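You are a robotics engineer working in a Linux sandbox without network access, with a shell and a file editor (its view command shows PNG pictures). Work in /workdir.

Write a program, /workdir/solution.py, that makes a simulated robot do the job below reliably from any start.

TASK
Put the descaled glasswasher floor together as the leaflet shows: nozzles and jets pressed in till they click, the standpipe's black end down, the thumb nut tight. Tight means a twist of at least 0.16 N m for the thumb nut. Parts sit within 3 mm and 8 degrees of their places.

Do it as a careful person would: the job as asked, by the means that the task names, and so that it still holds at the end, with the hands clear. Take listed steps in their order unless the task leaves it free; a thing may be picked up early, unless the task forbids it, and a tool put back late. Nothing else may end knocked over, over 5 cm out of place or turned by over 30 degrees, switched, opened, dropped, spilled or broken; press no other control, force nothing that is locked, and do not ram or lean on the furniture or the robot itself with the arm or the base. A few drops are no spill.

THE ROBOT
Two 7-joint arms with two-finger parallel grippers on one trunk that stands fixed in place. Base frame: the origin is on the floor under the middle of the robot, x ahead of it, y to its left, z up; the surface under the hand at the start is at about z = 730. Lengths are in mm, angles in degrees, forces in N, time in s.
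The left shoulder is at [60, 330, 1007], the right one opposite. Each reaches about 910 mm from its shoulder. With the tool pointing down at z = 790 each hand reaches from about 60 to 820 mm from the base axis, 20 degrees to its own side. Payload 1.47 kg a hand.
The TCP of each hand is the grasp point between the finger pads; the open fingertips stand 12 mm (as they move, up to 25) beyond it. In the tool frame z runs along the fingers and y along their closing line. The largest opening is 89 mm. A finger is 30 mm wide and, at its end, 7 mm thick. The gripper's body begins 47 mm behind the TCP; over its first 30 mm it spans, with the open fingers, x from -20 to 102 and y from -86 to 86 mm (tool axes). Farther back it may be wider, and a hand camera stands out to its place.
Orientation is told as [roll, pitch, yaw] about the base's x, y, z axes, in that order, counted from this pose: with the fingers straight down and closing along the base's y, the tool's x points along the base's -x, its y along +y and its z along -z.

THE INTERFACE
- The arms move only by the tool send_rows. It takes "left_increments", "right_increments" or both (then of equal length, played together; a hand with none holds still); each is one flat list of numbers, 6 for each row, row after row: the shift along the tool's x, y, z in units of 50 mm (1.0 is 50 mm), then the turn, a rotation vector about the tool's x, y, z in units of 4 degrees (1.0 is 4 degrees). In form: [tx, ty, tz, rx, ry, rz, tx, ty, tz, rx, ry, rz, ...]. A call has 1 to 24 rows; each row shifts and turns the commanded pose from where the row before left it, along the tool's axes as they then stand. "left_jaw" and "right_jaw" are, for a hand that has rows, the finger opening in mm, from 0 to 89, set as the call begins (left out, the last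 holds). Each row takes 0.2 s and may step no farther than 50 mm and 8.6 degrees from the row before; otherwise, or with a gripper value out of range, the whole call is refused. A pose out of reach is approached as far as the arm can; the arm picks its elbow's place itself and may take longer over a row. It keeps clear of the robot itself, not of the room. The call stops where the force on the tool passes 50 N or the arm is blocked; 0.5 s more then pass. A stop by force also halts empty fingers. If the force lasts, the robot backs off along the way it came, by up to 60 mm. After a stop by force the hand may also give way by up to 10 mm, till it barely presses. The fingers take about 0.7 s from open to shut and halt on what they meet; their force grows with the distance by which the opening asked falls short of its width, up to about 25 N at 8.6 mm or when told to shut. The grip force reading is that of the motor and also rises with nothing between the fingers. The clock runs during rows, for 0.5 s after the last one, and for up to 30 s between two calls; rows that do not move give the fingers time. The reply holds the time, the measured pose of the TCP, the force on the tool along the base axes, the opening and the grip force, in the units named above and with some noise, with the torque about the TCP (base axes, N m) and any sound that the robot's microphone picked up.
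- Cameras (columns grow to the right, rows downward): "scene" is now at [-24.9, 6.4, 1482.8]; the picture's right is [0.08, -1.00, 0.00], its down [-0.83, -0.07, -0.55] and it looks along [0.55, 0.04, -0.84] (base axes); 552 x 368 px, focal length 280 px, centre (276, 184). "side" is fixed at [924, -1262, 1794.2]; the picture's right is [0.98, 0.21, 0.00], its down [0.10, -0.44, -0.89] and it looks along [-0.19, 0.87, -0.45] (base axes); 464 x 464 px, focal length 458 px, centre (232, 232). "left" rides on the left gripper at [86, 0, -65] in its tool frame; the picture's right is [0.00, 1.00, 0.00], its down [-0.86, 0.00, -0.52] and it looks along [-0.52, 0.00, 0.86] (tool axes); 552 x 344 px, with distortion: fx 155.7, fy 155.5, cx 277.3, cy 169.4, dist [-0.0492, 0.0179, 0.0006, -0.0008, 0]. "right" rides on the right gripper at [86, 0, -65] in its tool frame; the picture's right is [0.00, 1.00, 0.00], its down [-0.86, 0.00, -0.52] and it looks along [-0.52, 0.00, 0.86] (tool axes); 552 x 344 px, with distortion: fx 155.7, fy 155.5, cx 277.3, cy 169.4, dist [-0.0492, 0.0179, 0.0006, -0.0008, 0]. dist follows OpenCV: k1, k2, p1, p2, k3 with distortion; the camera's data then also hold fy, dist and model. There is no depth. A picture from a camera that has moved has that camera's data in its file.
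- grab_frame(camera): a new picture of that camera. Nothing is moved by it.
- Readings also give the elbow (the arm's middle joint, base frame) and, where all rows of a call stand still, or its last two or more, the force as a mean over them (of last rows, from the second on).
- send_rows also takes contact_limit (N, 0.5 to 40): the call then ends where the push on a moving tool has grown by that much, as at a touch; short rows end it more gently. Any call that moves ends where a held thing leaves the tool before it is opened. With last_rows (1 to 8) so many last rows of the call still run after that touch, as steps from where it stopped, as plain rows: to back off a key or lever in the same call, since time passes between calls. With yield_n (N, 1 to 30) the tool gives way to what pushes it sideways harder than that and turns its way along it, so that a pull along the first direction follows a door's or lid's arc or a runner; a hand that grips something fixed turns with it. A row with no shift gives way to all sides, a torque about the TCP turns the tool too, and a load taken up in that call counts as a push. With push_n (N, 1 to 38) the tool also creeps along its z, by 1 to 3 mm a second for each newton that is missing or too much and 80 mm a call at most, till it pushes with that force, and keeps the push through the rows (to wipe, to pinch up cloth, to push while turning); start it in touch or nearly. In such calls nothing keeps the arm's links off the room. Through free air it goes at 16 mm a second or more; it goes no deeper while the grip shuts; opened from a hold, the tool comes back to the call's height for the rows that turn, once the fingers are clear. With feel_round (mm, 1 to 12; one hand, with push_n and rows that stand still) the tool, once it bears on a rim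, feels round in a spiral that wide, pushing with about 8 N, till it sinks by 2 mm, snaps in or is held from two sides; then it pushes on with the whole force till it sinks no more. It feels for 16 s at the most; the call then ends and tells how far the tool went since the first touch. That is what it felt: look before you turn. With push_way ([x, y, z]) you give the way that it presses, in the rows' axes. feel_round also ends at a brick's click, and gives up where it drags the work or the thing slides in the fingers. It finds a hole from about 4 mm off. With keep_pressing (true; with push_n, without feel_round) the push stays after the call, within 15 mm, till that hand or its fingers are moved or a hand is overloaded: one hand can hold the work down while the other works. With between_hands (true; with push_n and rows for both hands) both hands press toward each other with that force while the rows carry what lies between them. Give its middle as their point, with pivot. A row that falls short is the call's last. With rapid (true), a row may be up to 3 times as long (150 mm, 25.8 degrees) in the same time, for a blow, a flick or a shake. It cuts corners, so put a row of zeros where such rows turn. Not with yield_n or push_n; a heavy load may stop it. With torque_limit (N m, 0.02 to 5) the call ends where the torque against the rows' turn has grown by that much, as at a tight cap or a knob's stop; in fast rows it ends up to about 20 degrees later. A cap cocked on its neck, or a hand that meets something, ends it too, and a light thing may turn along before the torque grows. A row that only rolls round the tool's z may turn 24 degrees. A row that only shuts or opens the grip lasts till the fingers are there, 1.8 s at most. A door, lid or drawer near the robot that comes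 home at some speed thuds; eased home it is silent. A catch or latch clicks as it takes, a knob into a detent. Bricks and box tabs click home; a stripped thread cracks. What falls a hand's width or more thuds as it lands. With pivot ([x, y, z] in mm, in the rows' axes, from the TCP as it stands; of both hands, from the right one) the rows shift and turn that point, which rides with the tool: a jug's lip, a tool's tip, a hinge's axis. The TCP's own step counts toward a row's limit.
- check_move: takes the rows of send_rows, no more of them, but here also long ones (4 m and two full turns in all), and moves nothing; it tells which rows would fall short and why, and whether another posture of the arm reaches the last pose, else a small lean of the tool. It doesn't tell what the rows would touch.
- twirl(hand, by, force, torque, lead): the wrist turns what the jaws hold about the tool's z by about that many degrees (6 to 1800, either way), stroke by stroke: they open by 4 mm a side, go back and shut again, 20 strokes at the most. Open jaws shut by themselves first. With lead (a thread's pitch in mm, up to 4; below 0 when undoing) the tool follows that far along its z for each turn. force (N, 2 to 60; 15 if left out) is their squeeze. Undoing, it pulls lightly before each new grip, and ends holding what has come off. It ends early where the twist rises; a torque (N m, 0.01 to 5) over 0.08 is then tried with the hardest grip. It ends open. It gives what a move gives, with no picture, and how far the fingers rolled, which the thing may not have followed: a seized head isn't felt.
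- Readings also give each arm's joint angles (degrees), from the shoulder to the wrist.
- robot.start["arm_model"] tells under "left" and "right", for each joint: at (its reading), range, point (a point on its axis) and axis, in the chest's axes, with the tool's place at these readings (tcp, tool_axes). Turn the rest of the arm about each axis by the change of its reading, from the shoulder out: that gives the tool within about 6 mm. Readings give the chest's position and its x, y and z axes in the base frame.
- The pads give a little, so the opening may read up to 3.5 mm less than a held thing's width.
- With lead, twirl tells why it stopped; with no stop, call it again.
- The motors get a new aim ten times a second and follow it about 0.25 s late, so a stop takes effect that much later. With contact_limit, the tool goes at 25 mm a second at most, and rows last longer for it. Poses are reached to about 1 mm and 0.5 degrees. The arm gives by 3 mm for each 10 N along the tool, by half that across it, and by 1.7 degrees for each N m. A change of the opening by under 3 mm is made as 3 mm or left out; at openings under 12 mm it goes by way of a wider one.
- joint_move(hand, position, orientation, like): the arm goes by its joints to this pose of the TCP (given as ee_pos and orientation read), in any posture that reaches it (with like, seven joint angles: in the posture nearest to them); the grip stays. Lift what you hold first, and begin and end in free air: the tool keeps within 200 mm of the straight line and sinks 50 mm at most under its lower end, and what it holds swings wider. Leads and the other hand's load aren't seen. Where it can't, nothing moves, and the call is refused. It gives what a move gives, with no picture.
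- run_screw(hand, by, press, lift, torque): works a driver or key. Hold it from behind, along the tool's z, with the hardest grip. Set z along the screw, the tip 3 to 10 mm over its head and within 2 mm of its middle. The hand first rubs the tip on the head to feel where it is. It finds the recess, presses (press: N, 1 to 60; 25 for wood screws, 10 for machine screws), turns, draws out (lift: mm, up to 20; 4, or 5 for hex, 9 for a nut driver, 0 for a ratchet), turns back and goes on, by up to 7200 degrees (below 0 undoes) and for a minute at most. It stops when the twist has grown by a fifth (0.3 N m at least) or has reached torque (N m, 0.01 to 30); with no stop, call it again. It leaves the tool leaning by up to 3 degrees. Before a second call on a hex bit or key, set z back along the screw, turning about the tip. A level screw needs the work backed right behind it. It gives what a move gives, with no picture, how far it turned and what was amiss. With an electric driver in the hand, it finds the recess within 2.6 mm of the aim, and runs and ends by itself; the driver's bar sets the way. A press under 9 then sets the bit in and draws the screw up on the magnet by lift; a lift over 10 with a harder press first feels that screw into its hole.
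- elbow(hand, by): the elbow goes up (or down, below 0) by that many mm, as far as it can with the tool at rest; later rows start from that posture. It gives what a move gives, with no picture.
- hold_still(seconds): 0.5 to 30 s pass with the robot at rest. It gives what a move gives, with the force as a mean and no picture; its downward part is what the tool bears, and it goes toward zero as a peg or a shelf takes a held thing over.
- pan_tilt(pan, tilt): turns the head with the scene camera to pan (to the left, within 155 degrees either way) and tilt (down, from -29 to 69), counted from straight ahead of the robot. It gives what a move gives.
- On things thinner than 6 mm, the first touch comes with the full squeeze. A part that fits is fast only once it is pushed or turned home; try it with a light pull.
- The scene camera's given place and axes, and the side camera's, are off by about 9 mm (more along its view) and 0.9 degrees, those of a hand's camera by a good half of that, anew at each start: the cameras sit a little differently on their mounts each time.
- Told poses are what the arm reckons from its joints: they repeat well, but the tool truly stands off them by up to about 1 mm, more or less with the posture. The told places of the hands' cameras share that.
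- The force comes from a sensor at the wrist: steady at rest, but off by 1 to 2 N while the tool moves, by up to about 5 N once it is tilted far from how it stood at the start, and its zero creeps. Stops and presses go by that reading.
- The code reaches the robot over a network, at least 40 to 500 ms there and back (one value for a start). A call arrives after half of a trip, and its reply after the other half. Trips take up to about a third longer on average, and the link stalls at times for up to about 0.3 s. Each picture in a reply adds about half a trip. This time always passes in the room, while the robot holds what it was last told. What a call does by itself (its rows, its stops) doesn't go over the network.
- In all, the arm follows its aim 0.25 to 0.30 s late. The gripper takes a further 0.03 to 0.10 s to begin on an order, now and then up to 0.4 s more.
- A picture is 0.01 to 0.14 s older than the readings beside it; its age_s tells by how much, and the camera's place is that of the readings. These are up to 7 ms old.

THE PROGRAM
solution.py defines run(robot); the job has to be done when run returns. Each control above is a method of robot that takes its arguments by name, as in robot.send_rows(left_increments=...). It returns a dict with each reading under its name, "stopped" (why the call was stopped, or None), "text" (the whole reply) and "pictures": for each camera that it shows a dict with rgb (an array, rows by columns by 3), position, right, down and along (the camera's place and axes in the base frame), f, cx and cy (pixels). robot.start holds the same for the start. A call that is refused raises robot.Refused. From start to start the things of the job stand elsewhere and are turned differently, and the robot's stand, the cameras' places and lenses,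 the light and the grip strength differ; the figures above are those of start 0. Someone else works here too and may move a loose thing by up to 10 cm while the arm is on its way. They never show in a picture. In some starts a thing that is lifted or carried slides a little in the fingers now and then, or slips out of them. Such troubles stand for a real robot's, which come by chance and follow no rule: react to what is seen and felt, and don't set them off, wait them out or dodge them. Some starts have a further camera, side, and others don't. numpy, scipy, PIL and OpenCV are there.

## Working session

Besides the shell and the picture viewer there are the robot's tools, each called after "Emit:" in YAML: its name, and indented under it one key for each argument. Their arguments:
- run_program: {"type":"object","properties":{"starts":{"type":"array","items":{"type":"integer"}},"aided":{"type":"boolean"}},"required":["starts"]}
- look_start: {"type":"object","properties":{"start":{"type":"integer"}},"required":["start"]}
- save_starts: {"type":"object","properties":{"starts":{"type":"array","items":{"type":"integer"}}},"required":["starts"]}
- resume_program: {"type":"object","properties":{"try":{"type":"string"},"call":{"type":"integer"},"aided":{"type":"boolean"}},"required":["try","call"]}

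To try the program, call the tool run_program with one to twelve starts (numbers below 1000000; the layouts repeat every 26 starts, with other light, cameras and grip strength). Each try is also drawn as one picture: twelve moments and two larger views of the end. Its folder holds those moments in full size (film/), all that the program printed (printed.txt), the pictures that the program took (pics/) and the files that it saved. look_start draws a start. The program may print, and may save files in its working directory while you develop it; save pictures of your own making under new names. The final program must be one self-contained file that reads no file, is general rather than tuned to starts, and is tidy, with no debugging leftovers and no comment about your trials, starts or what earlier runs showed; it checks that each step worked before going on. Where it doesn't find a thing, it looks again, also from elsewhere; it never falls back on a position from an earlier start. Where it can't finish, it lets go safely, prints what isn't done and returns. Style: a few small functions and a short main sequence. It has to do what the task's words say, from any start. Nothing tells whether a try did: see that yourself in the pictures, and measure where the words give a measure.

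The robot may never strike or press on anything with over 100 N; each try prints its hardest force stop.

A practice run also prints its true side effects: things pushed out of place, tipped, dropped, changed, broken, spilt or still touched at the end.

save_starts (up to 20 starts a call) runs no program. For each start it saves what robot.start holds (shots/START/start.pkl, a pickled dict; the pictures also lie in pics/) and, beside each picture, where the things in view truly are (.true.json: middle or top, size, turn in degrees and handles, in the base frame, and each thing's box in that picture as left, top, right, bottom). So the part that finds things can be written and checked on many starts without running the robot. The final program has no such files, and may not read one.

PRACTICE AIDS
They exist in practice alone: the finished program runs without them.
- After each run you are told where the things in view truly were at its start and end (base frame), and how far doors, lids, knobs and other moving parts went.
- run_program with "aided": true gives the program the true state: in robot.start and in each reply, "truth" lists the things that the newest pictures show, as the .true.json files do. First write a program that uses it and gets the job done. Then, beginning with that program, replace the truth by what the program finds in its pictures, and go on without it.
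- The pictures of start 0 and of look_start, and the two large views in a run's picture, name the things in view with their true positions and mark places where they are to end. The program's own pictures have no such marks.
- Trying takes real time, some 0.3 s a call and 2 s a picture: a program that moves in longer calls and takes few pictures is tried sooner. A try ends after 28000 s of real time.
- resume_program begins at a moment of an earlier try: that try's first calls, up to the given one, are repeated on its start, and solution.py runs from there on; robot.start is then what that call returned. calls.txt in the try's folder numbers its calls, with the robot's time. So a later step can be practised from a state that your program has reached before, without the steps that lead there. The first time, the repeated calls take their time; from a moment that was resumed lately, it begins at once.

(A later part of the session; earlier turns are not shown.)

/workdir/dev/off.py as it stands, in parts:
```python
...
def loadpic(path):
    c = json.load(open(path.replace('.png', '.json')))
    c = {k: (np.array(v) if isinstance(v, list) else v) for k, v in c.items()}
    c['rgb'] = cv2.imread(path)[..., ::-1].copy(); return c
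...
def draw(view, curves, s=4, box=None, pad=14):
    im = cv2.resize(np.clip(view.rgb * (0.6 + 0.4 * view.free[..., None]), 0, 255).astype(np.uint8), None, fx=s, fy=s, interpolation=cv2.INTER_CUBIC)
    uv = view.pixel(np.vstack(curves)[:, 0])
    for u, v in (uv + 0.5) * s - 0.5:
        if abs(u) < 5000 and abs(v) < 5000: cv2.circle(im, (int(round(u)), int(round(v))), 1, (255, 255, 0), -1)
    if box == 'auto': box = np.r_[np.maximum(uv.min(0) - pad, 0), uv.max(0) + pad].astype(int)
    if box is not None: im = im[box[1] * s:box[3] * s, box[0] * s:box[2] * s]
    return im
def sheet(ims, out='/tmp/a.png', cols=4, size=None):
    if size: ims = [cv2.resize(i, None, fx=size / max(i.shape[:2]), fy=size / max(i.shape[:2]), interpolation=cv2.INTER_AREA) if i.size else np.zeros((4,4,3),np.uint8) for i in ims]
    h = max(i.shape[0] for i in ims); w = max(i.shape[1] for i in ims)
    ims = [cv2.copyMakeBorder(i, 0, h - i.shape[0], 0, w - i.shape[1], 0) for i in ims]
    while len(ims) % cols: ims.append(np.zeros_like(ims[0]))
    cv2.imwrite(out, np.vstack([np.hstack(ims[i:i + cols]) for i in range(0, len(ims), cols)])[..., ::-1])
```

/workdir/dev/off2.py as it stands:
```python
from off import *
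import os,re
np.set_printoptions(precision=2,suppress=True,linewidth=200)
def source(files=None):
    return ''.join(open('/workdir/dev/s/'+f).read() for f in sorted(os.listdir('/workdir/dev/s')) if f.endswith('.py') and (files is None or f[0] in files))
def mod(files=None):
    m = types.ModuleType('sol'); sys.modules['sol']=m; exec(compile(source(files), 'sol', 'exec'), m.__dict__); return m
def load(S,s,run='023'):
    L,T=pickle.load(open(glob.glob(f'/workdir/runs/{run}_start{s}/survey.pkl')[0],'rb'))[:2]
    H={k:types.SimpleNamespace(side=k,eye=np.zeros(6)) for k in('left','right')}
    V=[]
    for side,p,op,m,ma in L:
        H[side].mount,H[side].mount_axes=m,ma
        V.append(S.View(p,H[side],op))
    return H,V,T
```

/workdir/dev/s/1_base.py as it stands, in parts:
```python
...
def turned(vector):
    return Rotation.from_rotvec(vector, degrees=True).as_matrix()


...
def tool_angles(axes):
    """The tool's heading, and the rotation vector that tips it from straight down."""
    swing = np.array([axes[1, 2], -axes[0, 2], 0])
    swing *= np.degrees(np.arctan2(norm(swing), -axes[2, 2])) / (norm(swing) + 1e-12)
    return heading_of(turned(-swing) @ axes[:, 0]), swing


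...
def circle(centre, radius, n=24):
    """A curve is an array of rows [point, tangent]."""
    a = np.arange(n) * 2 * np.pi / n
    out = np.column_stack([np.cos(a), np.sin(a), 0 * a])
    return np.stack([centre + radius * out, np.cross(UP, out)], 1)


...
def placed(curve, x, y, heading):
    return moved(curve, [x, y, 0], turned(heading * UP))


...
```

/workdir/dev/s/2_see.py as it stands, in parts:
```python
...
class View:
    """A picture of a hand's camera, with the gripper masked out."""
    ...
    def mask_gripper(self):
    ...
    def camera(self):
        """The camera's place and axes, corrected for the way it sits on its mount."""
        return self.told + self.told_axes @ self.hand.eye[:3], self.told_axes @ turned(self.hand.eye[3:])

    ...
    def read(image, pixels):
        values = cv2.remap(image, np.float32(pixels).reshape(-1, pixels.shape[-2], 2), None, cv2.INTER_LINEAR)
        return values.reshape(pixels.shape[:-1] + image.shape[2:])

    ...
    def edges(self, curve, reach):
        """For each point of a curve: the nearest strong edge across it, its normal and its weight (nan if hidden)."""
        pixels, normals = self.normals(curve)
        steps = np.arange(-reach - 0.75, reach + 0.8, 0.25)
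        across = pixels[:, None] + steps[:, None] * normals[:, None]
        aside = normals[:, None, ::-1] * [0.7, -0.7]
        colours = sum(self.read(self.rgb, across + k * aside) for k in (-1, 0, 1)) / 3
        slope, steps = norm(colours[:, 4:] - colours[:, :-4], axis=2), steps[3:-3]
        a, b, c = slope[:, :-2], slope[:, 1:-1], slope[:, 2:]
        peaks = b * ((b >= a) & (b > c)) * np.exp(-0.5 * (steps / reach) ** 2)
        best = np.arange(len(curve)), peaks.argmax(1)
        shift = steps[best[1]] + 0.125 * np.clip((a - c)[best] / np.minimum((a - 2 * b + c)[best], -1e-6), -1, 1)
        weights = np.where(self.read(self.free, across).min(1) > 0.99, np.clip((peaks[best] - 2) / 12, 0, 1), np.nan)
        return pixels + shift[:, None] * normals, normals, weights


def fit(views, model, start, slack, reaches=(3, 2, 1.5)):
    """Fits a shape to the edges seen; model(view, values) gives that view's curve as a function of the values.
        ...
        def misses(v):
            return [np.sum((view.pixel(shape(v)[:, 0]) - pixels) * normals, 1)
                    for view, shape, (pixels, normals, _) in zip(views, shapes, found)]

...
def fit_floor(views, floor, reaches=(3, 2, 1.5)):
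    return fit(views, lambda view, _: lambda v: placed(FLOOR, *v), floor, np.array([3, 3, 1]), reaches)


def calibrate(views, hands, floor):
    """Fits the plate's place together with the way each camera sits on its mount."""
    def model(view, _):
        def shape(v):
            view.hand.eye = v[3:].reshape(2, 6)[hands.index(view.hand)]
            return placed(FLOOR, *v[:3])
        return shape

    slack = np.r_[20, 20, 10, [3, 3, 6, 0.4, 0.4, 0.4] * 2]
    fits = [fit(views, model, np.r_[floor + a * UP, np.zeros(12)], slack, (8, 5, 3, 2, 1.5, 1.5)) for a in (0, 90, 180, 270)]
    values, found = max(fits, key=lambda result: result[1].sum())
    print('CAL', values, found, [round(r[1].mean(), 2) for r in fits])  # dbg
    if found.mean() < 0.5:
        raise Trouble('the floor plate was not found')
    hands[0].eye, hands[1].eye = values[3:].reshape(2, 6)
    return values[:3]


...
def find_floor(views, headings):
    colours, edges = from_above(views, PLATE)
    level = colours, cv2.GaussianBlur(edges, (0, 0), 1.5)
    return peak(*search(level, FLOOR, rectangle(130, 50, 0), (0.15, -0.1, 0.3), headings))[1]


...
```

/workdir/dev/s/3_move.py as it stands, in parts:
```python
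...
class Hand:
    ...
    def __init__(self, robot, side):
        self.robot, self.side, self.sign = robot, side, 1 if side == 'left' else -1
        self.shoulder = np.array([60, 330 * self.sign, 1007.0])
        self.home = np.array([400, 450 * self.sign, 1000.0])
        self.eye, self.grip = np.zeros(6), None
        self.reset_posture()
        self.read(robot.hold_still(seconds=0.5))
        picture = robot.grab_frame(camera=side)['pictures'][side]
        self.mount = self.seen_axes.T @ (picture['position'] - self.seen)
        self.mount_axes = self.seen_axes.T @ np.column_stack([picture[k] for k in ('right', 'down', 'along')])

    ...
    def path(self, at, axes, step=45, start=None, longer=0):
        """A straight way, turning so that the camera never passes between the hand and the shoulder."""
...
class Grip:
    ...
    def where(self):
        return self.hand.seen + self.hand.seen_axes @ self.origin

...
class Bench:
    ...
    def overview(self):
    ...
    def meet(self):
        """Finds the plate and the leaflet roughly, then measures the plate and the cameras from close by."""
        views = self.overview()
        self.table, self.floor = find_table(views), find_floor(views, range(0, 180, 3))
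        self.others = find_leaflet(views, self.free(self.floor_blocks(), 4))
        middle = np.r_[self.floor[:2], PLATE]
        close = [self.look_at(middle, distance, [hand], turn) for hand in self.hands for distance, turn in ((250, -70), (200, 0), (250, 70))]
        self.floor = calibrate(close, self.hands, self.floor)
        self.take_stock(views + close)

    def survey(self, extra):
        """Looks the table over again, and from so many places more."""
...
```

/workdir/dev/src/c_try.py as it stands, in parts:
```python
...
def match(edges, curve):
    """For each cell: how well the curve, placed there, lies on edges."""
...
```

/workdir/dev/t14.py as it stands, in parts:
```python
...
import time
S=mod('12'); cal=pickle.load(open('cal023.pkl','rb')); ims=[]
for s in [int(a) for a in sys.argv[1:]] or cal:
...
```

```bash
        arm = measure_arm(bench.look_at(bench.site(kind).middle, 200), bench.site(kind))
        bench.angles[kind] = arm.heading
        turn = wrap(bench.floor[2] + 90 * (kind is RINSE) - arm.heading, 180)
        print('ALIGN', kind.name, round(turn, 1))  # dbg
        if abs(turn) < 2.5:
            return
        width = 2 * kind.bar[0] + 3
        room, points, options = Room(bench.blocks(without=[kind, NOZZLE if kind is WASH else JET])), gripper_points(width + 16), []
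        for hand, along, facing, lean in ((a, b, c, d) for a in bench.hands for b in (86, -86) for c in (0, 180) for d in (0, 15, 30)):
            grip = Grip(hand, arm, arm.origin + along * way(arm.heading) + 5 * UP, width, arm.heading + facing, lean)
            poses = [grip.pose(arm.origin, upright(arm.heading + a)) for a in np.linspace(0, turn, int(abs(turn) / 5) + 2)]
            costs = [room.cost(hand, *pose, points) + hand.strain(pose[0] + 30 * UP, pose[1]) for pose in poses]
            options.append((max(costs) + lean / 10, hand, poses))
        cost, hand, poses = min(options, key=lambda option: option[0])
        if cost > 40:
            break
        bench.travel(hand, poses[0][0] + 30 * UP, poses[0][1], jaw=width + 16)
        if not hand.go(*poses[0], step=5, contact_limit=5):
            break
        hand.jaw(width)
        bench.angles[kind] += turn
        hand.follow(poses[1:], contact_limit=8)
        hand.release(16)
    raise Trouble(f'the {kind.name} does not stand as the leaflet shows')


# ---------------------------------------------------------------- the job

def let_go(bench):
    """Puts down what the hands hold and takes them clear."""
    for hand in bench.hands:
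        if hand.grip:
            hand.go(hand.at + max(SPINDLE + 10 - hand.grip.where()[2], 0) * UP, step=10, contact_limit=15)
            set_down(bench, hand.grip, ways_to_fit(bench, hand.grip.kind))
        elif hand.opening < 60:
            hand.release()
        bench.park(hand)


def persist(bench, step, kind):
    """Tries a step till it works, looking everything over after each failure."""
    for attempt in range(6):
        try:
            if attempt:
                let_go(bench)
                bench.survey(extra=2 * (attempt - 1))
            return step(bench, kind)
        except (Trouble, bench.left.robot.Refused) as trouble:
            print('Trying again:', trouble)
    raise Trouble(f'the {kind.name} gave too much trouble')


def run(robot):
    bench = Bench(robot)
    try:
        bench.meet()
        for kind in KINDS:
            while bench.open_spots(kind):
                persist(bench, fit_next, kind)
            if kind in (NOZZLE, JET):
                persist(bench, align, WASH if kind is NOZZLE else RINSE)
        for kind in (WASH, RINSE):
            persist(bench, align, kind)
    except Trouble as trouble:
        print(f'Stopped, as {trouble}. Not fitted:', ', '.join(kind.name for kind in bench.missing()) or 'nothing')
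    let_go(bench)
E
cat > 9_dbg.py <<'E'


# ---------------------------------------------------------------- debugging
import pickle
np.set_printoptions(precision=2, suppress=True, linewidth=200)
KEPT = []
def trace(h):
    rep = h.reply
    extra = [l[:170] for l in rep['text'].split('\n') if not l.startswith(('left_', 'right_', 'chest', 'head', 'clock')) and 'joints allow' not in l]
    hd, ln = tool_angles(h.seen_axes)
    print('  .', h.side[0], rep['clock'], h.seen, 'h%.0f' % wrap(hd), ln[:2].round(), 'F', h.force, 'w', h.opening, 'J', [int(j) for j in rep[h.side + '_joint angles']], 'ez', int(rep[h.side + '_elbow'][2]), extra or '')
def keep(view):
    KEPT.append(view); print('  . picture', len(KEPT) - 1)
def save(bench):
    d = {k: getattr(bench, k) for k in ('floor', 'table', 'others', 'angles')}
    d['angles'] = {k.name: v for k, v in d['angles'].items()}
    d['fitted'] = [(k.name, s) for k, s in bench.fitted]
    d['loose'] = [(p.kind.name, p.x, p.y, p.heading, p.tilt, p.level) for p in bench.loose]
    d['hands'] = [(h.eye, h.mount, h.mount_axes) for h in bench.hands]
    d['openings'] = [v.opening for v in KEPT]
    pickle.dump(d, open('state%d.pkl' % len(bench.fitted), 'wb'))
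def stock(bench):
    print('STOCK', len(bench.loose), 'of', len(bench.missing()), ' '.join(f'{p.kind.name.split()[-1]}({p.x:.0f},{p.y:.0f}) {p.score:.2f}/{p.second:.2f}' for p in bench.loose))
    save(bench)
def report(bench, kind):
    print('DONE', kind.name, len(bench.fitted), 'clock', bench.left.reply['clock'], bench.right.reply['clock']); save(bench)
E
cd ..; cat > build.sh <<'E'
#!/bin/bash
# build.sh [extra file]: development build
cd /workdir/dev; cat s/[1-9]*.py $1 > ../solution.py
E
chmod +x build.sh; cat > ex20.py <<'E'
def run(robot):
    bench = Bench(robot); bench.meet()
E
./build.sh ex20.py; python3 -c "import ast;ast.parse(open('/workdir/solution.py').read())"; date
```

```text
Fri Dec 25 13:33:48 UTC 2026
```

Emit:
run_program:
  starts: [3,10]

```text
start 3: the program ran to its end; ended at 62 s after 34 calls; force stops 0; side effects: none; picture: runs/025_start3/film.png
truly, at the start (base frame, mm): glasswasher floor middle [515.0, 79.0, 799.0], turned 0.0 degrees; filter cup middle [494.0, -257.0, 750.0], turned -118.0 degrees; strainer lid middle [577.0, -371.0, 741.0], turned 176.0 degrees; filter cup middle [487.0, -357.0, 750.0], turned 11.0 degrees; strainer lid middle [503.0, -151.0, 741.0], turned -75.0 degrees; standpipe middle [421.0, -348.0, 759.0], turned 87.0 degrees; bearing bush middle [605.0, -198.0, 737.0], turned -9.0 degrees; wash arm middle [739.0, 150.0, 739.0], turned -84.0 degrees; spacer middle [429.0, -166.0, 737.0], turned 108.0 degrees; rinse arm middle [527.0, 295.0, 738.0], turned 0.0 degrees; thrust washer middle [491.0, -424.0, 734.0], turned 162.0 degrees; wash nozzle middle [472.0, 354.0, 740.0], turned -123.0 degrees; wash nozzle middle [623.0, 365.0, 740.0], turned 92.0 degrees; wash nozzle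 middle [760.0, 458.0, 740.0], turned 28.0 degrees; wash nozzle middle [727.0, 528.0, 740.0], turned 34.0 degrees; rinse jet middle [572.0, 540.0, 737.0], turned 46.0 degrees
truly, at the end (base frame, mm): glasswasher floor middle [515.0, 79.0, 799.0], turned 0.0 degrees; filter cup middle [494.0, -257.0, 750.0], turned -118.0 degrees; strainer lid middle [577.0, -371.0, 741.0], turned 176.0 degrees; filter cup middle [487.0, -357.0, 750.0], turned 11.0 degrees; strainer lid middle [503.0, -151.0, 741.0], turned -75.0 degrees; standpipe middle [421.0, -348.0, 759.0], turned 87.0 degrees; bearing bush middle [605.0, -198.0, 737.0], turned -9.0 degrees; wash arm middle [739.0, 150.0, 739.0], turned -84.0 degrees; spacer middle [429.0, -166.0, 737.0], turned 108.0 degrees; rinse arm middle [527.0, 295.0, 738.0], turned 0.0 degrees; thrust washer middle [491.0, -424.0, 734.0], turned 162.0 degrees; wash nozzle middle [472.0, 354.0, 740.0], turned -123.0 degrees; wash nozzle middle [623.0, 365.0, 740.0], turned 92.0 degrees; wash nozzle middle [760.0, 458.0, 740.0], turned 28.0 degrees; rinse jet middle [431.0, 535.0, 737.0], turned -124.0 degrees; rinse jet middle [699.0, 322.0, 737.0], turned -75.0 degrees
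 . picture 2
  . l 21.3 [399.6 449.9 999. ] h0 [-0. -0.] F [ 0.3 -0.4  0.1] w 88.8 J [-22, -22, 2, 133, 1, 68, -20] ez 1298 
  . r 24.5 [ 529.9 -499.8  954.2] h90 [ 0. -0.] F [ 0.2  0.3 -0.2] w 88.8 J [-11, 6, -8, 111, 1, 62, -110] ez 1292 
  . picture 3
  . r 26.4 [ 529.9 -409.5  955.6] h90 [30. -0.] F [-0.7  0.3 -0.5] w 88.8 J [-16, 9, -6, 109, 29, 75, -123] ez 1286 
  . picture 4
  . r 28.7 [ 529.8 -130.   953.9] h90 [30.  0.] F [-0.7  0.2 -0.2] w 88.8 J [2, 4, 9, 118, 35, 55, -97] ez 1295 
  . picture 5
  . r 32.3 [ 398.8 -450.4  998.9] h0 [ 0. -0.] F [-0.4 -0.2 -0.5] w 88.8 J [-20, -22, 0, 134, 0, 68, -20] ez 1298 
LEAF [856.  84.  -1.] 0.32
  WAY 0 0 0
  . l 39.9 [513.5  70.2 919.4] h-99 [-15.   2.] F [ 0.  -0.1  0.1] w 70.0 J [7, 10, 18, 114, 14, 51, -82] ez 1286 
  . picture 6
  WAY 0 0 0
  . l 43.0 [506.3  81.  871.2] h-29 [ -8. -13.] F [-0.2 -0.9 -0.2] w 70.0 J [17, 6, 11, 131, -2, 26, 1] ez 1291 
  . picture 7
  WAY 0 0 0
  . l 46.1 [517.3  80.4 918.9] h41 [ 10. -11.] F [ 0.2 -0.5 -0.3] w 70.0 J [28, 9, 5, 114, -19, 52, 86] ez 1286 
  . picture 8
  WAY 0 0 0
  . l 49.6 [ 400.6  449.4 1000. ] h0 [0. 0.] F [ 0.2 -0.2  0.2] w 70.0 J [10, -25, -25, 133, -11, 70, -8] ez 1291 
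  . l 51.8 [ 399.7  449.7 1000.1] h-0 [ 0. -0.] F [ 0.2 -0.1  0.3] w 70.0 J [-18, -22, -1, 133, 0, 68, -19] ez 1298 
  WAY 0 0 0
  . r 55.2 [519.8  73.4 918.8] h-28 [ -7. -13.] F [ 0.2  0.  -0.9] w 70.0 J [14, 32, 40, 89, -39, 66, 94] ez 1232 
  . picture 9
  WAY 0 0 0
  . r 58.3 [508.2  70.3 871.6] h42 [ 10. -11.] F [-0.3  0.  -1. ] w 70.0 J [-7, 35, 55, 107, -43, 42, 28] ez 1229 
  . picture 10
  WAY 0 0 0
  . r 61.4 [511.9  81.9 920.3] h112 [14.  6.] F [-0.4  0.1 -0.3] w 70.0 J [-13, 53, 74, 89, -40, 67, -48] ez 1170 
  . picture 11
CAL [515.3   80.07  -0.97  -3.95   2.25   8.12  -0.22   0.18   0.66   1.34  -1.69  -4.25   0.03  -0.32   1.35] [0.48 0.69 0.78 0.97 0.94 0.94] [np.float64(0.8), np.float64(0.28), np.float64(0.61), np.float64(0.3)]
LEAF [850.   80.   -2.5] 0.44
RACK [560. 432. 178.] 0.38
STOCK 19 of 19 arm(532,296) 0.51/0.24 arm(742,146) 0.48/0.23 standpipe(424,-346) 0.70/0.21 cup(492,-354) 0.65/0.19 nut(632,-292) 0.58/0.29 bush(602,-196) 0.55/0.11 cup(496,-256) 0.55/0.19 lid(500,-148) 0.50/0.05 washer(492,-422) 0.50/0.05 nozzle(474,358) 0.46/0.05 jet(408,348) 0.44/0.02 nozzle(624,364) 0.43/0.05 spacer(428,-162) 0.40/0.10 jet(436,540) 0.37/0.02 jet(574,538) 0.34/0.02 nozzle(760,454) 0.33/0.05 nozzle(722,520) 0.32/0.05 lid(580,-372) 0.27/0.05 jet(702,320) 0.22/0.02

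start 10: the program crashed; ended at 60 s after 34 calls; force stops 0; side effects: none; picture: runs/025_start10/film.png
truly, at the start (base frame, mm): glasswasher floor middle [654.0, -41.0, 799.0], turned -90.0 degrees; filter cup middle [524.0, -371.0, 750.0], turned 86.0 degrees; strainer lid middle [488.0, -495.0, 741.0], turned 166.0 degrees; filter cup middle [795.0, -397.0, 750.0], turned -98.0 degrees; strainer lid middle [539.0, -252.0, 741.0], turned 0.0 degrees; standpipe middle [682.0, -285.0, 759.0], turned -158.0 degrees; bearing bush middle [571.0, -452.0, 737.0], turned 3.0 degrees; wash arm middle [631.0, 154.0, 739.0], turned 3.0 degrees; spacer middle [437.0, -213.0, 737.0], turned -49.0 degrees; rinse arm middle [579.0, 236.0, 738.0], turned -1.0 degrees; thrust washer middle [740.0, -286.0, 734.0], turned 152.0 degrees; wash nozzle middle [498.0, 461.0, 740.0], turned 37.0 degrees; wash nozzle middle [825.0, 263.0, 740.0], turned 116.0 degrees; wash nozzle middle [446.0, 402.0, 740.0], turned -64.0 degrees; wash nozzle middle [702.0, 418.0, 740.0], turned -104.0 degrees; rinse jet middle [637.0, 431.0, 737.0], turned 112.0 degrees
truly, at the end (base frame, mm): glasswasher floor middle [624.0, -47.0, 799.0], turned -92.0 degrees; filter cup middle [524.0, -371.0, 750.0], turned 86.0 degrees; strainer lid middle [488.0, -495.0, 741.0], turned 166.0 degrees; filter cup middle [795.0, -397.0, 750.0], turned -98.0 degrees; strainer lid middle [539.0, -252.0, 741.0], turned 0.0 degrees; standpipe middle [682.0, -285.0, 759.0], turned -158.0 degrees; bearing bush middle [571.0, -452.0, 737.0], turned 3.0 degrees; wash arm middle [631.0, 154.0, 739.0], turned 3.0 degrees; spacer middle [437.0, -213.0, 737.0], turned -49.0 degrees; rinse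 arm middle [579.0, 236.0, 738.0], turned -1.0 degrees; thrust washer middle [740.0, -286.0, 734.0], turned 152.0 degrees; wash nozzle middle [498.0, 461.0, 740.0], turned 37.0 degrees; wash nozzle middle [825.0, 263.0, 740.0], turned 116.0 degrees; wash nozzle middle [446.0, 402.0, 740.0], turned -64.0 degrees; wash nozzle middle [702.0, 418.0, 740.0], turned -104.0 degrees; rinse jet middle [637.0, 431.0, 737.0], turned 112.0 degrees
8 
  . r 22.9 [ 529.5 -500.1  954.8] h90 [ 0. -0.] F [-0.4  0.3  0.3] w 88.9 J [-12, 6, -7, 111, 0, 62, -110] ez 1292 
  . picture 3
  . r 24.6 [ 530.9 -409.2  955.4] h90 [30.  0.] F [0.2 0.7 0.1] w 88.9 J [-17, 9, -5, 108, 29, 75, -123] ez 1287 
  . picture 4
  . r 26.7 [ 531.3 -130.6  953.8] h90 [30.  0.] F [0.2 0.3 0.3] w 88.9 J [1, 4, 10, 118, 35, 55, -97] ez 1295 
  . picture 5
  . r 30.2 [ 398.6 -449.2  999.3] h-0 [-0. -0.] F [-0.3  0.7  0.2] w 88.9 J [-21, -22, 1, 134, 0, 68, -19] ez 1298 
LEAF [ 844.  -106.     6.5] 0.45
  WAY 0 0 0
  . l 38.0 [655.6 -15.  915. ] h-103 [-29.   7.] F [ 0.5 -0.6  0.1] w 69.9 J [5, 45, 25, 68, 12, 63, -85] ez 1176 
  . picture 6
  WAY 0 0 0
  . l 41.0 [640.2 -42.7 871. ] h-33 [ -8. -13.] F [ 0.4 -0.2 -0.3] w 69.9 J [34, 37, -1, 84, 1, 42, 0] ez 1206 
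  . picture 7
  WAY 0 0 0
  . l 44.1 [619.3 -69.1 915.3] h37 [ 18. -24.] F [ 0.3  0.  -0.4] w 69.9 J [62, 46, -28, 69, -10, 62, 83] ez 1177 
  . picture 8
  WAY 0 0 0
  . l 48.3 [401.  449.8 999.2] h-0 [ 0. -0.] F [0.1 0.  0. ] w 69.9 J [45, -39, -51, 131, -30, 77, 8] ez 1253 
  . l 51.1 [400.  450.2 999.5] h-0 [-0. -0.] F [0.1 0.  0.2] w 69.9 J [-18, -22, -1, 133, 0, 68, -19] ez 1297 
  WAY 0 0 0
  . r 54.0 [652.4 -52.2 918.9] h-44 [-10. -11.] F [-0.3  0.7  0. ] w 69.9 J [12, 38, 25, 75, -32, 68, 88] ez 1208 
  . picture 9
  WAY 0 0 0
  . r 57.0 [640.2 -51.8 871.4] h26 [  6. -13.] F [-0.2  0.4  0.2] w 69.9 J [-9, 37, 42, 96, -35, 43, 21] ez 1217 
  . picture 10
  WAY 0 0 0
  . r 60.0 [647.9 -41.6 919.6] h95 [15.  1.] F [-0.3  0.7  0.1] w 69.9 J [-16, 51, 60, 75, -32, 68, -55] ez 1168 
  . picture 11
CAL [645.12 -49.36 186.49   5.08  -8.18  13.26  -2.24  -1.32  -8.88 -10.13   1.53   9.89   0.39   2.48  -8.47] [0.27 0.31 0.31 0.33 0.31 0.5 ] [np.float64(0.24), np.float64(0.34), np.float64(0.28), np.float64(0.28)]
Traceback (most recent call last):
  File "solution.py", line 1233, in run
    bench = Bench(robot); bench.meet()
                          ~~~~~~~~~~^^
  File "solution.py", line 785, in meet
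    self.floor = calibrate(close, self.hands, self.floor)
                 ~~~~~~~~~^^^^^^^^^^^^^^^^^^^^^^^^^^^^^^^
  File "solution.py", line 301, in calibrate
    raise Trouble('the floor plate was not found')
<run_path>.Trouble: the floor plate was not found
```

```bash
cd /workdir/dev; wc -l s/*; cat >> off2.py <<'E'
def pics(run):
    d=glob.glob(f'/workdir/runs/{run}')[0]
    return [f for f in sorted(glob.glob(d+'/pics/*_*.png'),key=lambda f:int(os.path.basename(f).split('_')[0])) if not os.path.basename(f).startswith('000')][2:]
def views(S,run,idx,eyes=None):
    d=glob.glob(f'/workdir/runs/{run}')[0]; P=pics(run)
    st=sorted(glob.glob(d+'/state*.pkl'),key=os.path.getmtime); st=pickle.load(open(st[-1],'rb')) if st else None
    H={k:types.SimpleNamespace(side=k,eye=np.zeros(6),mount=np.array([86.4,0,-64.2]),mount_axes=np.array([[0,-.8564,-.5163],[1,0,0],[0,-.5163,.8564]])) for k in('left','right')}
    if st:
        for h,v in zip(H.values(),st['hands']): h.eye,h.mount,h.mount_axes=v
    ops={}; w={}
    for l in open(d+'/printed.txt'):
        m=re.match(r'  \. ([lr]) .* w ([\d.]+) J',l)
        if m: w[m[1]]=float(m[2])
        m=re.match(r'  \. picture (\d+)',l)
        if m: ops[int(m[1])]=dict(w)
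    out=[]
    for i in idx:
        side='left' if 'left' in os.path.basename(P[i]) else 'right'
        out.append(S.View(loadpic(P[i]),H[side],ops.get(i,{}).get(side[0],70)))
    return H,out,st
E
rm -f /tmp/a.png; python3 - <<'E'
from off2 import *
S=mod('12')
H,V,st=views(S,'025_start10',[2,5,6,7,8,9,10,11])
sheet([draw(v,[S.placed(S.FLOOR,654,-41,-90),S.circle([654,-41,868],5)],s=1) for v in V],cols=3)
E
```

```text
  161 s/1_base.py
  352 s/2_see.py
  294 s/3_move.py
  398 s/4_job.py
   26 s/9_dbg.py
 1231 total
```

View /tmp/a.png

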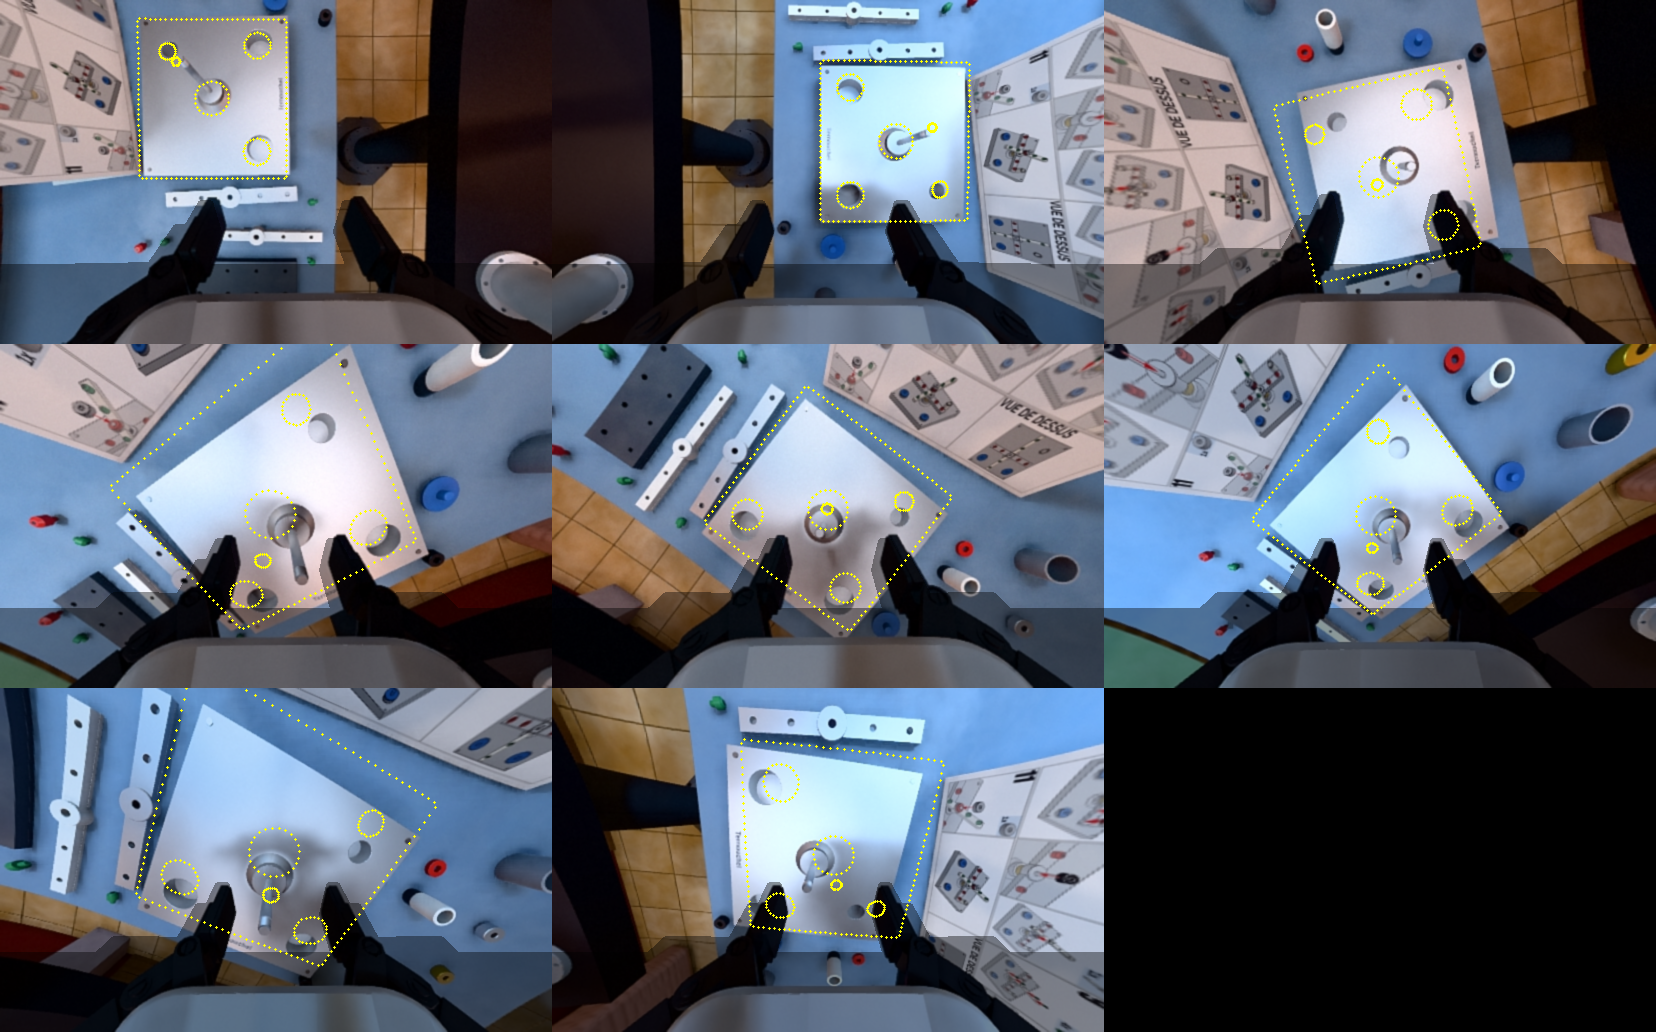

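```bash
cd /workdir/dev; cat > t15.py <<'E'
from off2 import *
import time
S=mod('12')
for run,f0 in (('025_start3',None),('025_start10',None)):
  for reaches in ((8,5,3,2,1.5,1.5),(14,10,6,4,3,2,1.5),(12,12,6,6,3,3,1.5,1.5)):
    H,V,st=views(S,run,range(6,12)); hands=list(H.values())
    for h in hands: h.eye=np.zeros(6)
    for v in V: v.mask_gripper()
    f=S.find_floor(V,range(0,360,3))
    def model(view,_):
        def shape(v):
            view.hand.eye=v[3:].reshape(2,6)[int(view.hand.side=='right')]
            return S.placed(S.FLOOR,*v[:3])
        return shape
    t=time.time()
    print(run,f,*S.fit(V,model,np.r_[f,np.zeros(12)],np.r_[20,20,10,[3,3,6,.4,.4,.4]*2],reaches),round(time.time()-t,1))
E
python3 t15.py
```

```text
025_start3 [514.  78.   0.] [515.29  80.07  -0.92  -4.06   2.35   8.14  -0.2    0.2    0.61   1.28  -1.68  -4.25   0.04  -0.3    1.3 ] [0.48 0.69 0.77 0.97 0.94 0.94] 0.4
025_start3 [514.  78.   0.] [515.29  80.07  -0.92  -4.05   2.38   8.13  -0.2    0.2    0.62   1.29  -1.69  -4.25   0.04  -0.3    1.3 ] [0.49 0.7  0.77 0.97 0.94 0.94] 0.4
025_start3 [514.  78.   0.] [515.28  80.07  -0.9   -4.16   2.32   8.13  -0.21   0.22   0.6    1.26  -1.7   -4.25   0.03  -0.3    1.27] [0.5  0.69 0.78 0.97 0.94 0.94] 0.5
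025_start10 [626. -50. 267.] [624.57 -47.83 268.33  -4.41   3.8   -1.91  -0.3   -0.25   0.16  -1.85  -1.01  -6.91   0.17   0.46  -0.52] [0.92 0.95 0.95 0.97 0.96 0.95] 0.3
025_start10 [626. -50. 267.] [624.57 -47.83 268.34  -4.4    3.83  -1.91  -0.3   -0.25   0.15  -1.85  -0.97  -6.9    0.18   0.46  -0.53] [0.92 0.95 0.95 0.97 0.96 0.95] 0.3
025_start10 [626. -50. 267.] [624.58 -47.82 268.34  -4.42   3.81  -1.92  -0.3   -0.25   0.15  -1.83  -1.02  -6.9    0.17   0.45  -0.52] [0.92 0.95 0.95 0.97 0.96 0.95] 0.3
```

```bash
cd /workdir/dev; rm -f /tmp/a.png; python3 - <<'E'
from off2 import *
S=mod('12')
H,V,st=views(S,'025_start3',[2,5,6,7,8,9])
sheet([draw(v,[S.placed(S.FLOOR,*st['floor']),S.circle([*st['floor'][:2],868],5)],s=2,box=[100,0,450,270]) for v in V],cols=3,size=550)
E
```

```text
(no output)
```

View /tmp/a.png

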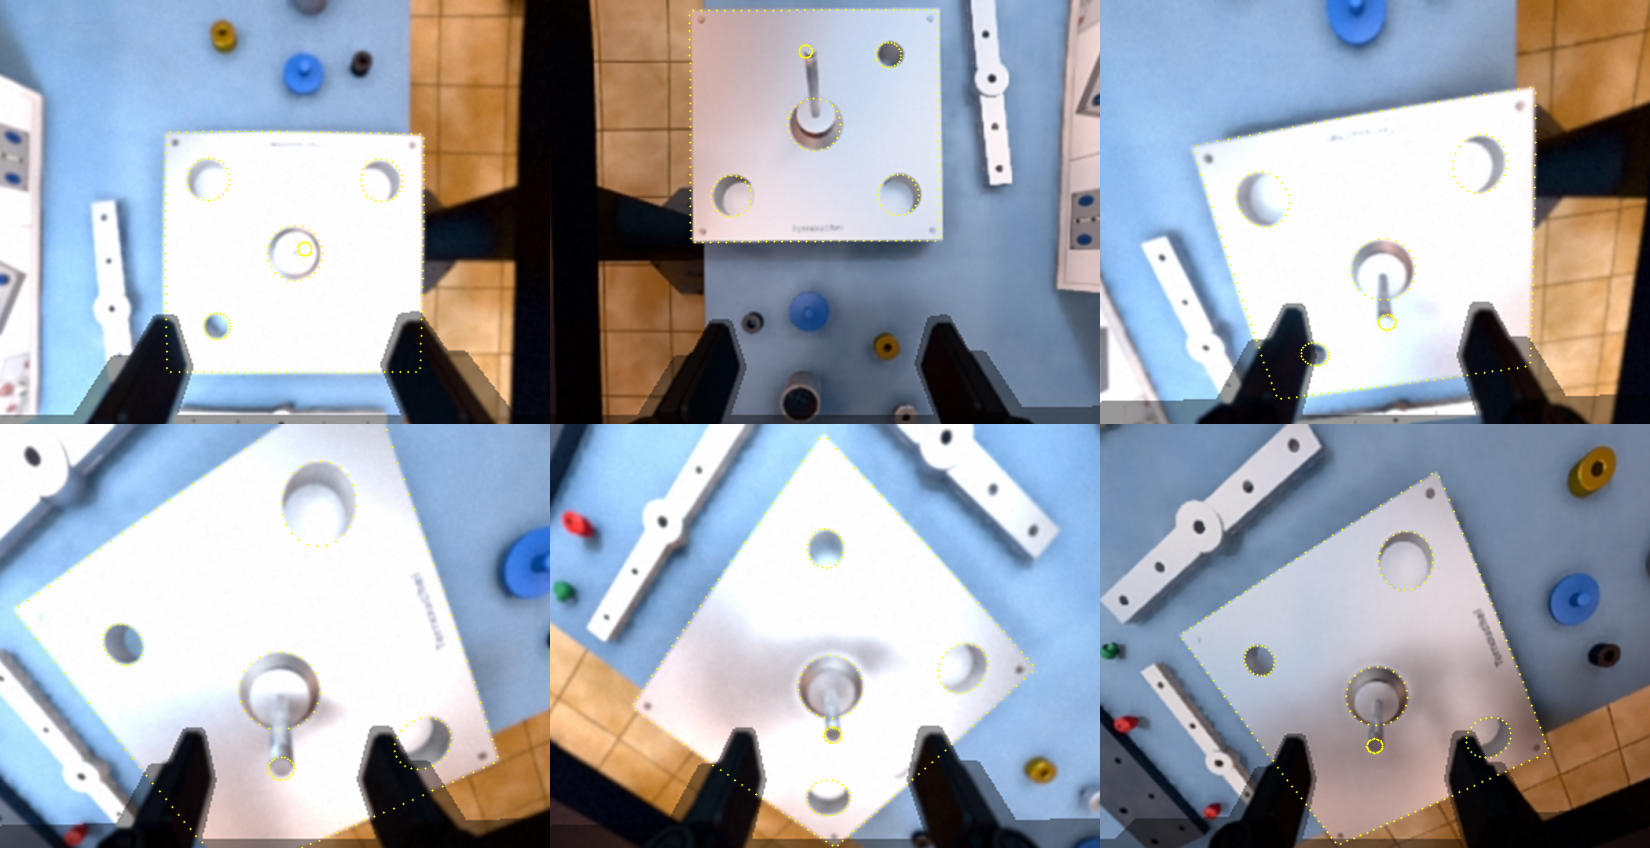

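```bash
cd /workdir/dev; cat > t16.py <<'E'
from off2 import *
from scipy.optimize import least_squares
S=mod('12'); cal=pickle.load(open('cal023.pkl','rb'))
def edges(self,curve,reach,gamma):
    norm=np.linalg.norm
    pixels, normals = self.normals(curve)
    steps = np.arange(-reach - 0.75, reach + 0.8, 0.25)
    across = pixels[:, None] + steps[:, None] * normals[:, None]
    aside = normals[:, None, ::-1] * [0.7, -0.7]
    colours = sum(self.read(self.lin[gamma], across + k * aside) for k in (-1, 0, 1)) / 3
    slope, steps = norm(colours[:, 4:] - colours[:, :-4], axis=2), steps[3:-3]
    a, b, c = slope[:, :-2], slope[:, 1:-1], slope[:, 2:]
    peaks = b * ((b >= a) & (b > c)) * np.exp(-0.5 * (steps / reach) ** 2)
    best = np.arange(len(curve)), peaks.argmax(1)
    shift = steps[best[1]] + 0.125 * np.clip((a - c)[best] / np.minimum((a - 2 * b + c)[best], -1e-6), -1, 1)
    e=pixels + shift[:, None] * normals
    A,B=self.read(self.rgb,e+2*normals).mean(1),self.read(self.rgb,e-2*normals).mean(1)
    ok=(self.read(self.free, across).min(1) > 0.99)&(peaks[best]>6)
    return shift*np.sign(B-A),np.log(np.maximum(A,B)/(np.minimum(A,B)+5)),np.maximum(A,B),ok
for run in ('025_start3','025_start10'):
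    H,V,st=views(S,run,range(6,12)); hands=list(H.values())
    f=S.calibrate(V,hands,S.find_floor(V,range(0,180,3)))
    for side in (0,1):
      for g in (1,2.2):
        R=[]
        for v in V[3*side:3*side+3]:
            raw=v.rgb; v.lin={1:raw,2.2:255*(raw/255)**2.2}
            cur=np.vstack([S.circle([0,0,765],31.8,60),S.circle([90,85,765],15.3,40),S.circle([100,-85,765],24.6,60),S.circle([-100,-85,765],24.6,60)])
            R.append(np.c_[edges(v,S.placed(cur,*f),2,g)])
        R=np.vstack(R); R=R[R[:,3]>0]
        print(run,side,g,'bias to dark px',np.median(R[:,0]).round(2),'sat',(R[:,2]>245).mean().round(2),'bias sat',np.median(R[R[:,2]>245,0]).round(2) if (R[:,2]>245).any() else None,'unsat',np.median(R[R[:,2]<=245,0]).round(2),'spread',np.median(abs(R[:,0]-np.median(R[:,0]))).round(2))
E
python3 t16.py
```

```text
CAL [515.29  80.07  -0.94  -3.95   2.38   8.15  -0.19   0.18   0.62   1.31  -1.69  -4.26   0.03  -0.31   1.32] [0.51 0.72 0.78 0.97 0.94 0.94] [np.float64(0.81), np.float64(0.3), np.float64(0.62), np.float64(0.3)]
025_start3 0 1 bias to dark px 0.51 sat 0.72 bias sat 0.52 unsat 0.5 spread 0.29
025_start3 0 2.2 bias to dark px 0.34 sat 0.73 bias sat 0.37 unsat 0.3 spread 0.32
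025_start3 1 1 bias to dark px -0.02 sat 0.0 bias sat None unsat -0.02 spread 0.22
025_start3 1 2.2 bias to dark px -0.16 sat 0.0 bias sat None unsat -0.16 spread 0.22
CAL [624.57 -47.83 268.33  -4.42   3.81  -1.92  -0.3   -0.25   0.15  -1.85  -1.01  -6.9    0.17   0.46  -0.52] [0.92 0.95 0.95 0.97 0.96 0.95] [np.float64(0.66), np.float64(0.26), np.float64(0.95), np.float64(0.24)]
025_start10 0 1 bias to dark px 0.01 sat 0.02 bias sat -0.82 unsat 0.01 spread 0.19
025_start10 0 2.2 bias to dark px -0.18 sat 0.02 bias sat -0.83 unsat -0.18 spread 0.18
025_start10 1 1 bias to dark px -0.03 sat 0.01 bias sat 0.09 unsat -0.03 spread 0.23
025_start10 1 2.2 bias to dark px -0.18 sat 0.01 bias sat -0.09 unsat -0.18 spread 0.22
```

```bash
cd /workdir/dev; python3 - <<'E'
import re
def sub(p,a,b,n=1):
    t=open('s/'+p).read(); assert t.count(a)>=1,(p,a); open('s/'+p,'w').write(t.replace(a,b))
sub('2_see.py',"self.told_axes @ turned(self.hand.eye[3:])","self.told_axes @ turned(self.hand.eye[3:6])")
sub('2_see.py',"""        slope, steps = norm(colours[:, 4:] - colours[:, :-4], axis=2), steps[3:-3]
""","""        change, steps = colours[:, 4:] - colours[:, :-4], steps[3:-3]
        slope = norm(change, axis=2)
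""")
sub('2_see.py',"""        return pixels + shift[:, None] * normals, normals, weights
""","""        darker = np.where(change[:, 1:-1][best].sum(1) < 0, 1, -1)
        return pixels + shift[:, None] * normals, darker[:, None] * normals, weights
""")
sub('2_see.py','''"""For each point of a curve: the nearest strong edge across it, its normal and its weight (nan if hidden)."""''','''"""For each point of a curve: the nearest strong edge, its normal to the dark side and its weight (nan if hidden)."""''')
sub('2_see.py',"- pixels) * normals, 1)\n","- pixels) * normals, 1) + view.hand.eye[6]\n")
sub('2_see.py','''together with the way each camera sits on its mount."""''','''together with each hand's eye: the camera's shift and turn on its mount, and its bloom."""''')
sub('2_see.py',"reshape(2, 6)","reshape(2, 7)")
sub('2_see.py',"[3, 3, 6, 0.4, 0.4, 0.4] * 2","[3, 3, 6, 0.4, 0.4, 0.4, 0.3] * 2")
sub('2_see.py',"np.zeros(12)]","np.zeros(14)]")
sub('2_see.py',"[round(r[1].mean(), 2) for r in fits]","np.array([r[1].mean() for r in fits])")
sub('2_see.py',"if found.mean() < 0.5:","if found.min() < 0.5:")
sub('3_move.py',"np.zeros(6), None","np.zeros(7), None")
sub('3_move.py',"((250, -70), (200, 0), (250, 70))]\n        self.floor = calibrate(close, self.hands, self.floor)","""((255, -70), (235, 0), (255, 70))]
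        before, self.floor = self.floor, calibrate(close, self.hands, find_floor(close, range(0, 180, 3)))
        if norm(self.floor[:2] - before[:2]) > 15:
            views = self.overview()""")
E
sed -i 's/eye=np.zeros(6)/eye=np.zeros(7)/g; s/h.eye,h.mount,h.mount_axes=v/h.eye,h.mount,h.mount_axes=v; h.eye=np.r_[h.eye,0][:7]/' off2.py
python3 - <<'E'
from off2 import *
S=mod('12')
for run in ('025_start3','025_start10'):
    H,V,st=views(S,run,range(6,12)); hands=list(H.values())
    f=S.calibrate(V,hands,S.find_floor(V,range(0,180,3)))
for s in (0,1,2,8):
    H,V,T=load(S,s); V=[V[i] for i in (2,3,4,8,9,10)]
    f=S.calibrate(V,list(H.values()),S.find_floor(V,range(0,180,3)))
E
```

```text
CAL [515.47  80.03  -1.12  -4.28   2.34   7.57  -0.22   0.26   0.77   0.4    1.6   -1.82  -4.34   0.02  -0.36   1.49   0.03] [0.59 0.92 0.81 0.96 0.95 0.93] [0.86 0.29 0.62 0.29]
CAL [624.57 -47.84 268.34  -4.41   3.85  -1.97  -0.29  -0.25   0.14   0.03  -1.81  -1.02  -6.92   0.17   0.45  -0.53   0.01] [0.9  0.94 0.95 0.97 0.96 0.95] [0.66 0.27 0.94 0.26]
CAL [464.25  49.87 269.74   1.34  -0.55   1.95  -0.2   -0.24   0.02   0.23  -1.91  -4.66   3.97   0.11   0.16   0.62   0.02] [0.92 0.94 0.93 0.97 0.95 0.94] [0.7  0.25 0.94 0.3 ]
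CAL [614.71  49.66 270.7    1.13   5.98  -2.4   -0.03   0.25  -1.02   0.13  -2.03  -5.22   3.56  -0.65   0.33  -0.4    0.2 ] [0.93 0.88 0.93 0.9  0.63 0.89] [0.65 0.34 0.86 0.35]
CAL [658.72  -9.36 271.83   0.3   -1.97   5.89   0.15  -0.38   0.69  -0.02   3.53   6.26  -8.31  -0.33  -0.64   0.5    0.19] [0.92 0.38 0.85 0.91 0.8  0.92] [0.6  0.36 0.8  0.27]Traceback (most recent call last):
  File "<stdin>", line 8, in <module>
  File "sol", line 303, in calibrate
sol.Trouble: the floor plate was not found
```

```bash
cd /workdir/dev; python3 - <<'E'
from off2 import *
S=mod('12')
def check(V,hands):
    def model(view,_):
        def shape(v):
            view.hand.eye=v[3:].reshape(2,7)[int(view.hand.side=='right')]
            return S.placed(S.FLOOR,*v[:3])
        return shape
    f=S.find_floor(V,range(0,360,3))
    val,found=S.fit(V,model,np.r_[f,np.zeros(14)],np.r_[20,20,10,[3,3,6,.4,.4,.4,.3]*2],(8,5,3,2,1.5,1.5))
    for v in V:
        p,q=S.fit_floor([v],val[:3],(4,3,2,1.5)); print('  ',v.hand.side,p-val[:3],q,S.tool_angles(v.axes)[0].round())
    print(found)
H,V,st=views(S,'025_start3',range(6,12)); check(V,list(H.values()))
for s in (1,2,8):
    H,V,T=load(S,s); V=[V[i] for i in (2,3,4,8,9,10)]; check(V,list(H.values()))
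    L=pickle.load(open(f'/workdir/runs/023_start{s}/survey.pkl','rb'))[0]; print([L[i][1].get('age_s') for i in (2,3,4,8,9,10)])
E
```

```text
   left [1.25 0.23 0.06] [0.83] -99.0
   left [ 0.14 -0.11  0.03] [0.91] -29.0
   left [ 0.1  -0.25 -0.06] [0.87] 41.0
   right [-0.19 -0.01  0.03] [0.97] -28.0
   right [-0.11 -0.03 -0.  ] [0.95] 42.0
   right [-0.25  0.53 -0.02] [0.94] 112.0
[0.59 0.92 0.81 0.96 0.95 0.93]
   left [-0.16 -0.01  0.09] [0.93] -90.0
   left [ 0.04 -0.47  0.08] [0.91] -97.0
   left [-0.17 -0.24  0.04] [0.94] 43.0
   right [-0.16  0.02 -0.01] [0.92] 90.0
   right [ 1.16  0.3  -0.09] [0.89] 104.0
   right [ 0.03  0.36 -0.05] [0.91] -35.0
[0.93 0.88 0.93 0.9  0.63 0.89]
[0.032, 0.045, 0.03, 0.023, 0.047, 0.032]
   left [-0.07 -0.06 -0.03] [0.92] -90.0
   left [ 2.11  0.88 -0.09] [0.94] -100.0
   left [ 0.58  0.18 -0.21] [0.89] 40.0
   right [-0.23 -0.33  0.03] [0.92] 90.0
   right [-0.18  0.27  0.12] [0.82] 98.0
   right [-0.14 -0.34  0.07] [0.91] -41.0
[0.92 0.38 0.85 0.91 0.81 0.92]
[0.122, 0.127, 0.126, 0.106, 0.123, 0.127]
   left [ 0.01 -0.71  0.14] [0.87] -90.0
   left [ 0.07 -0.03  0.19] [0.91] -95.0
   left [-0.12 -0.45  0.08] [0.92] 45.0
   right [-0.1   0.33 -0.04] [0.94] 90.0
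   right [ 0.31  0.09 -0.19] [0.91] 102.0
   right [-0.11  0.3  -0.11] [0.92] -39.0
[0.83 0.88 0.89 0.94 0.85 0.88]
[0.098, 0.088, 0.112, 0.113, 0.094, 0.087]
```

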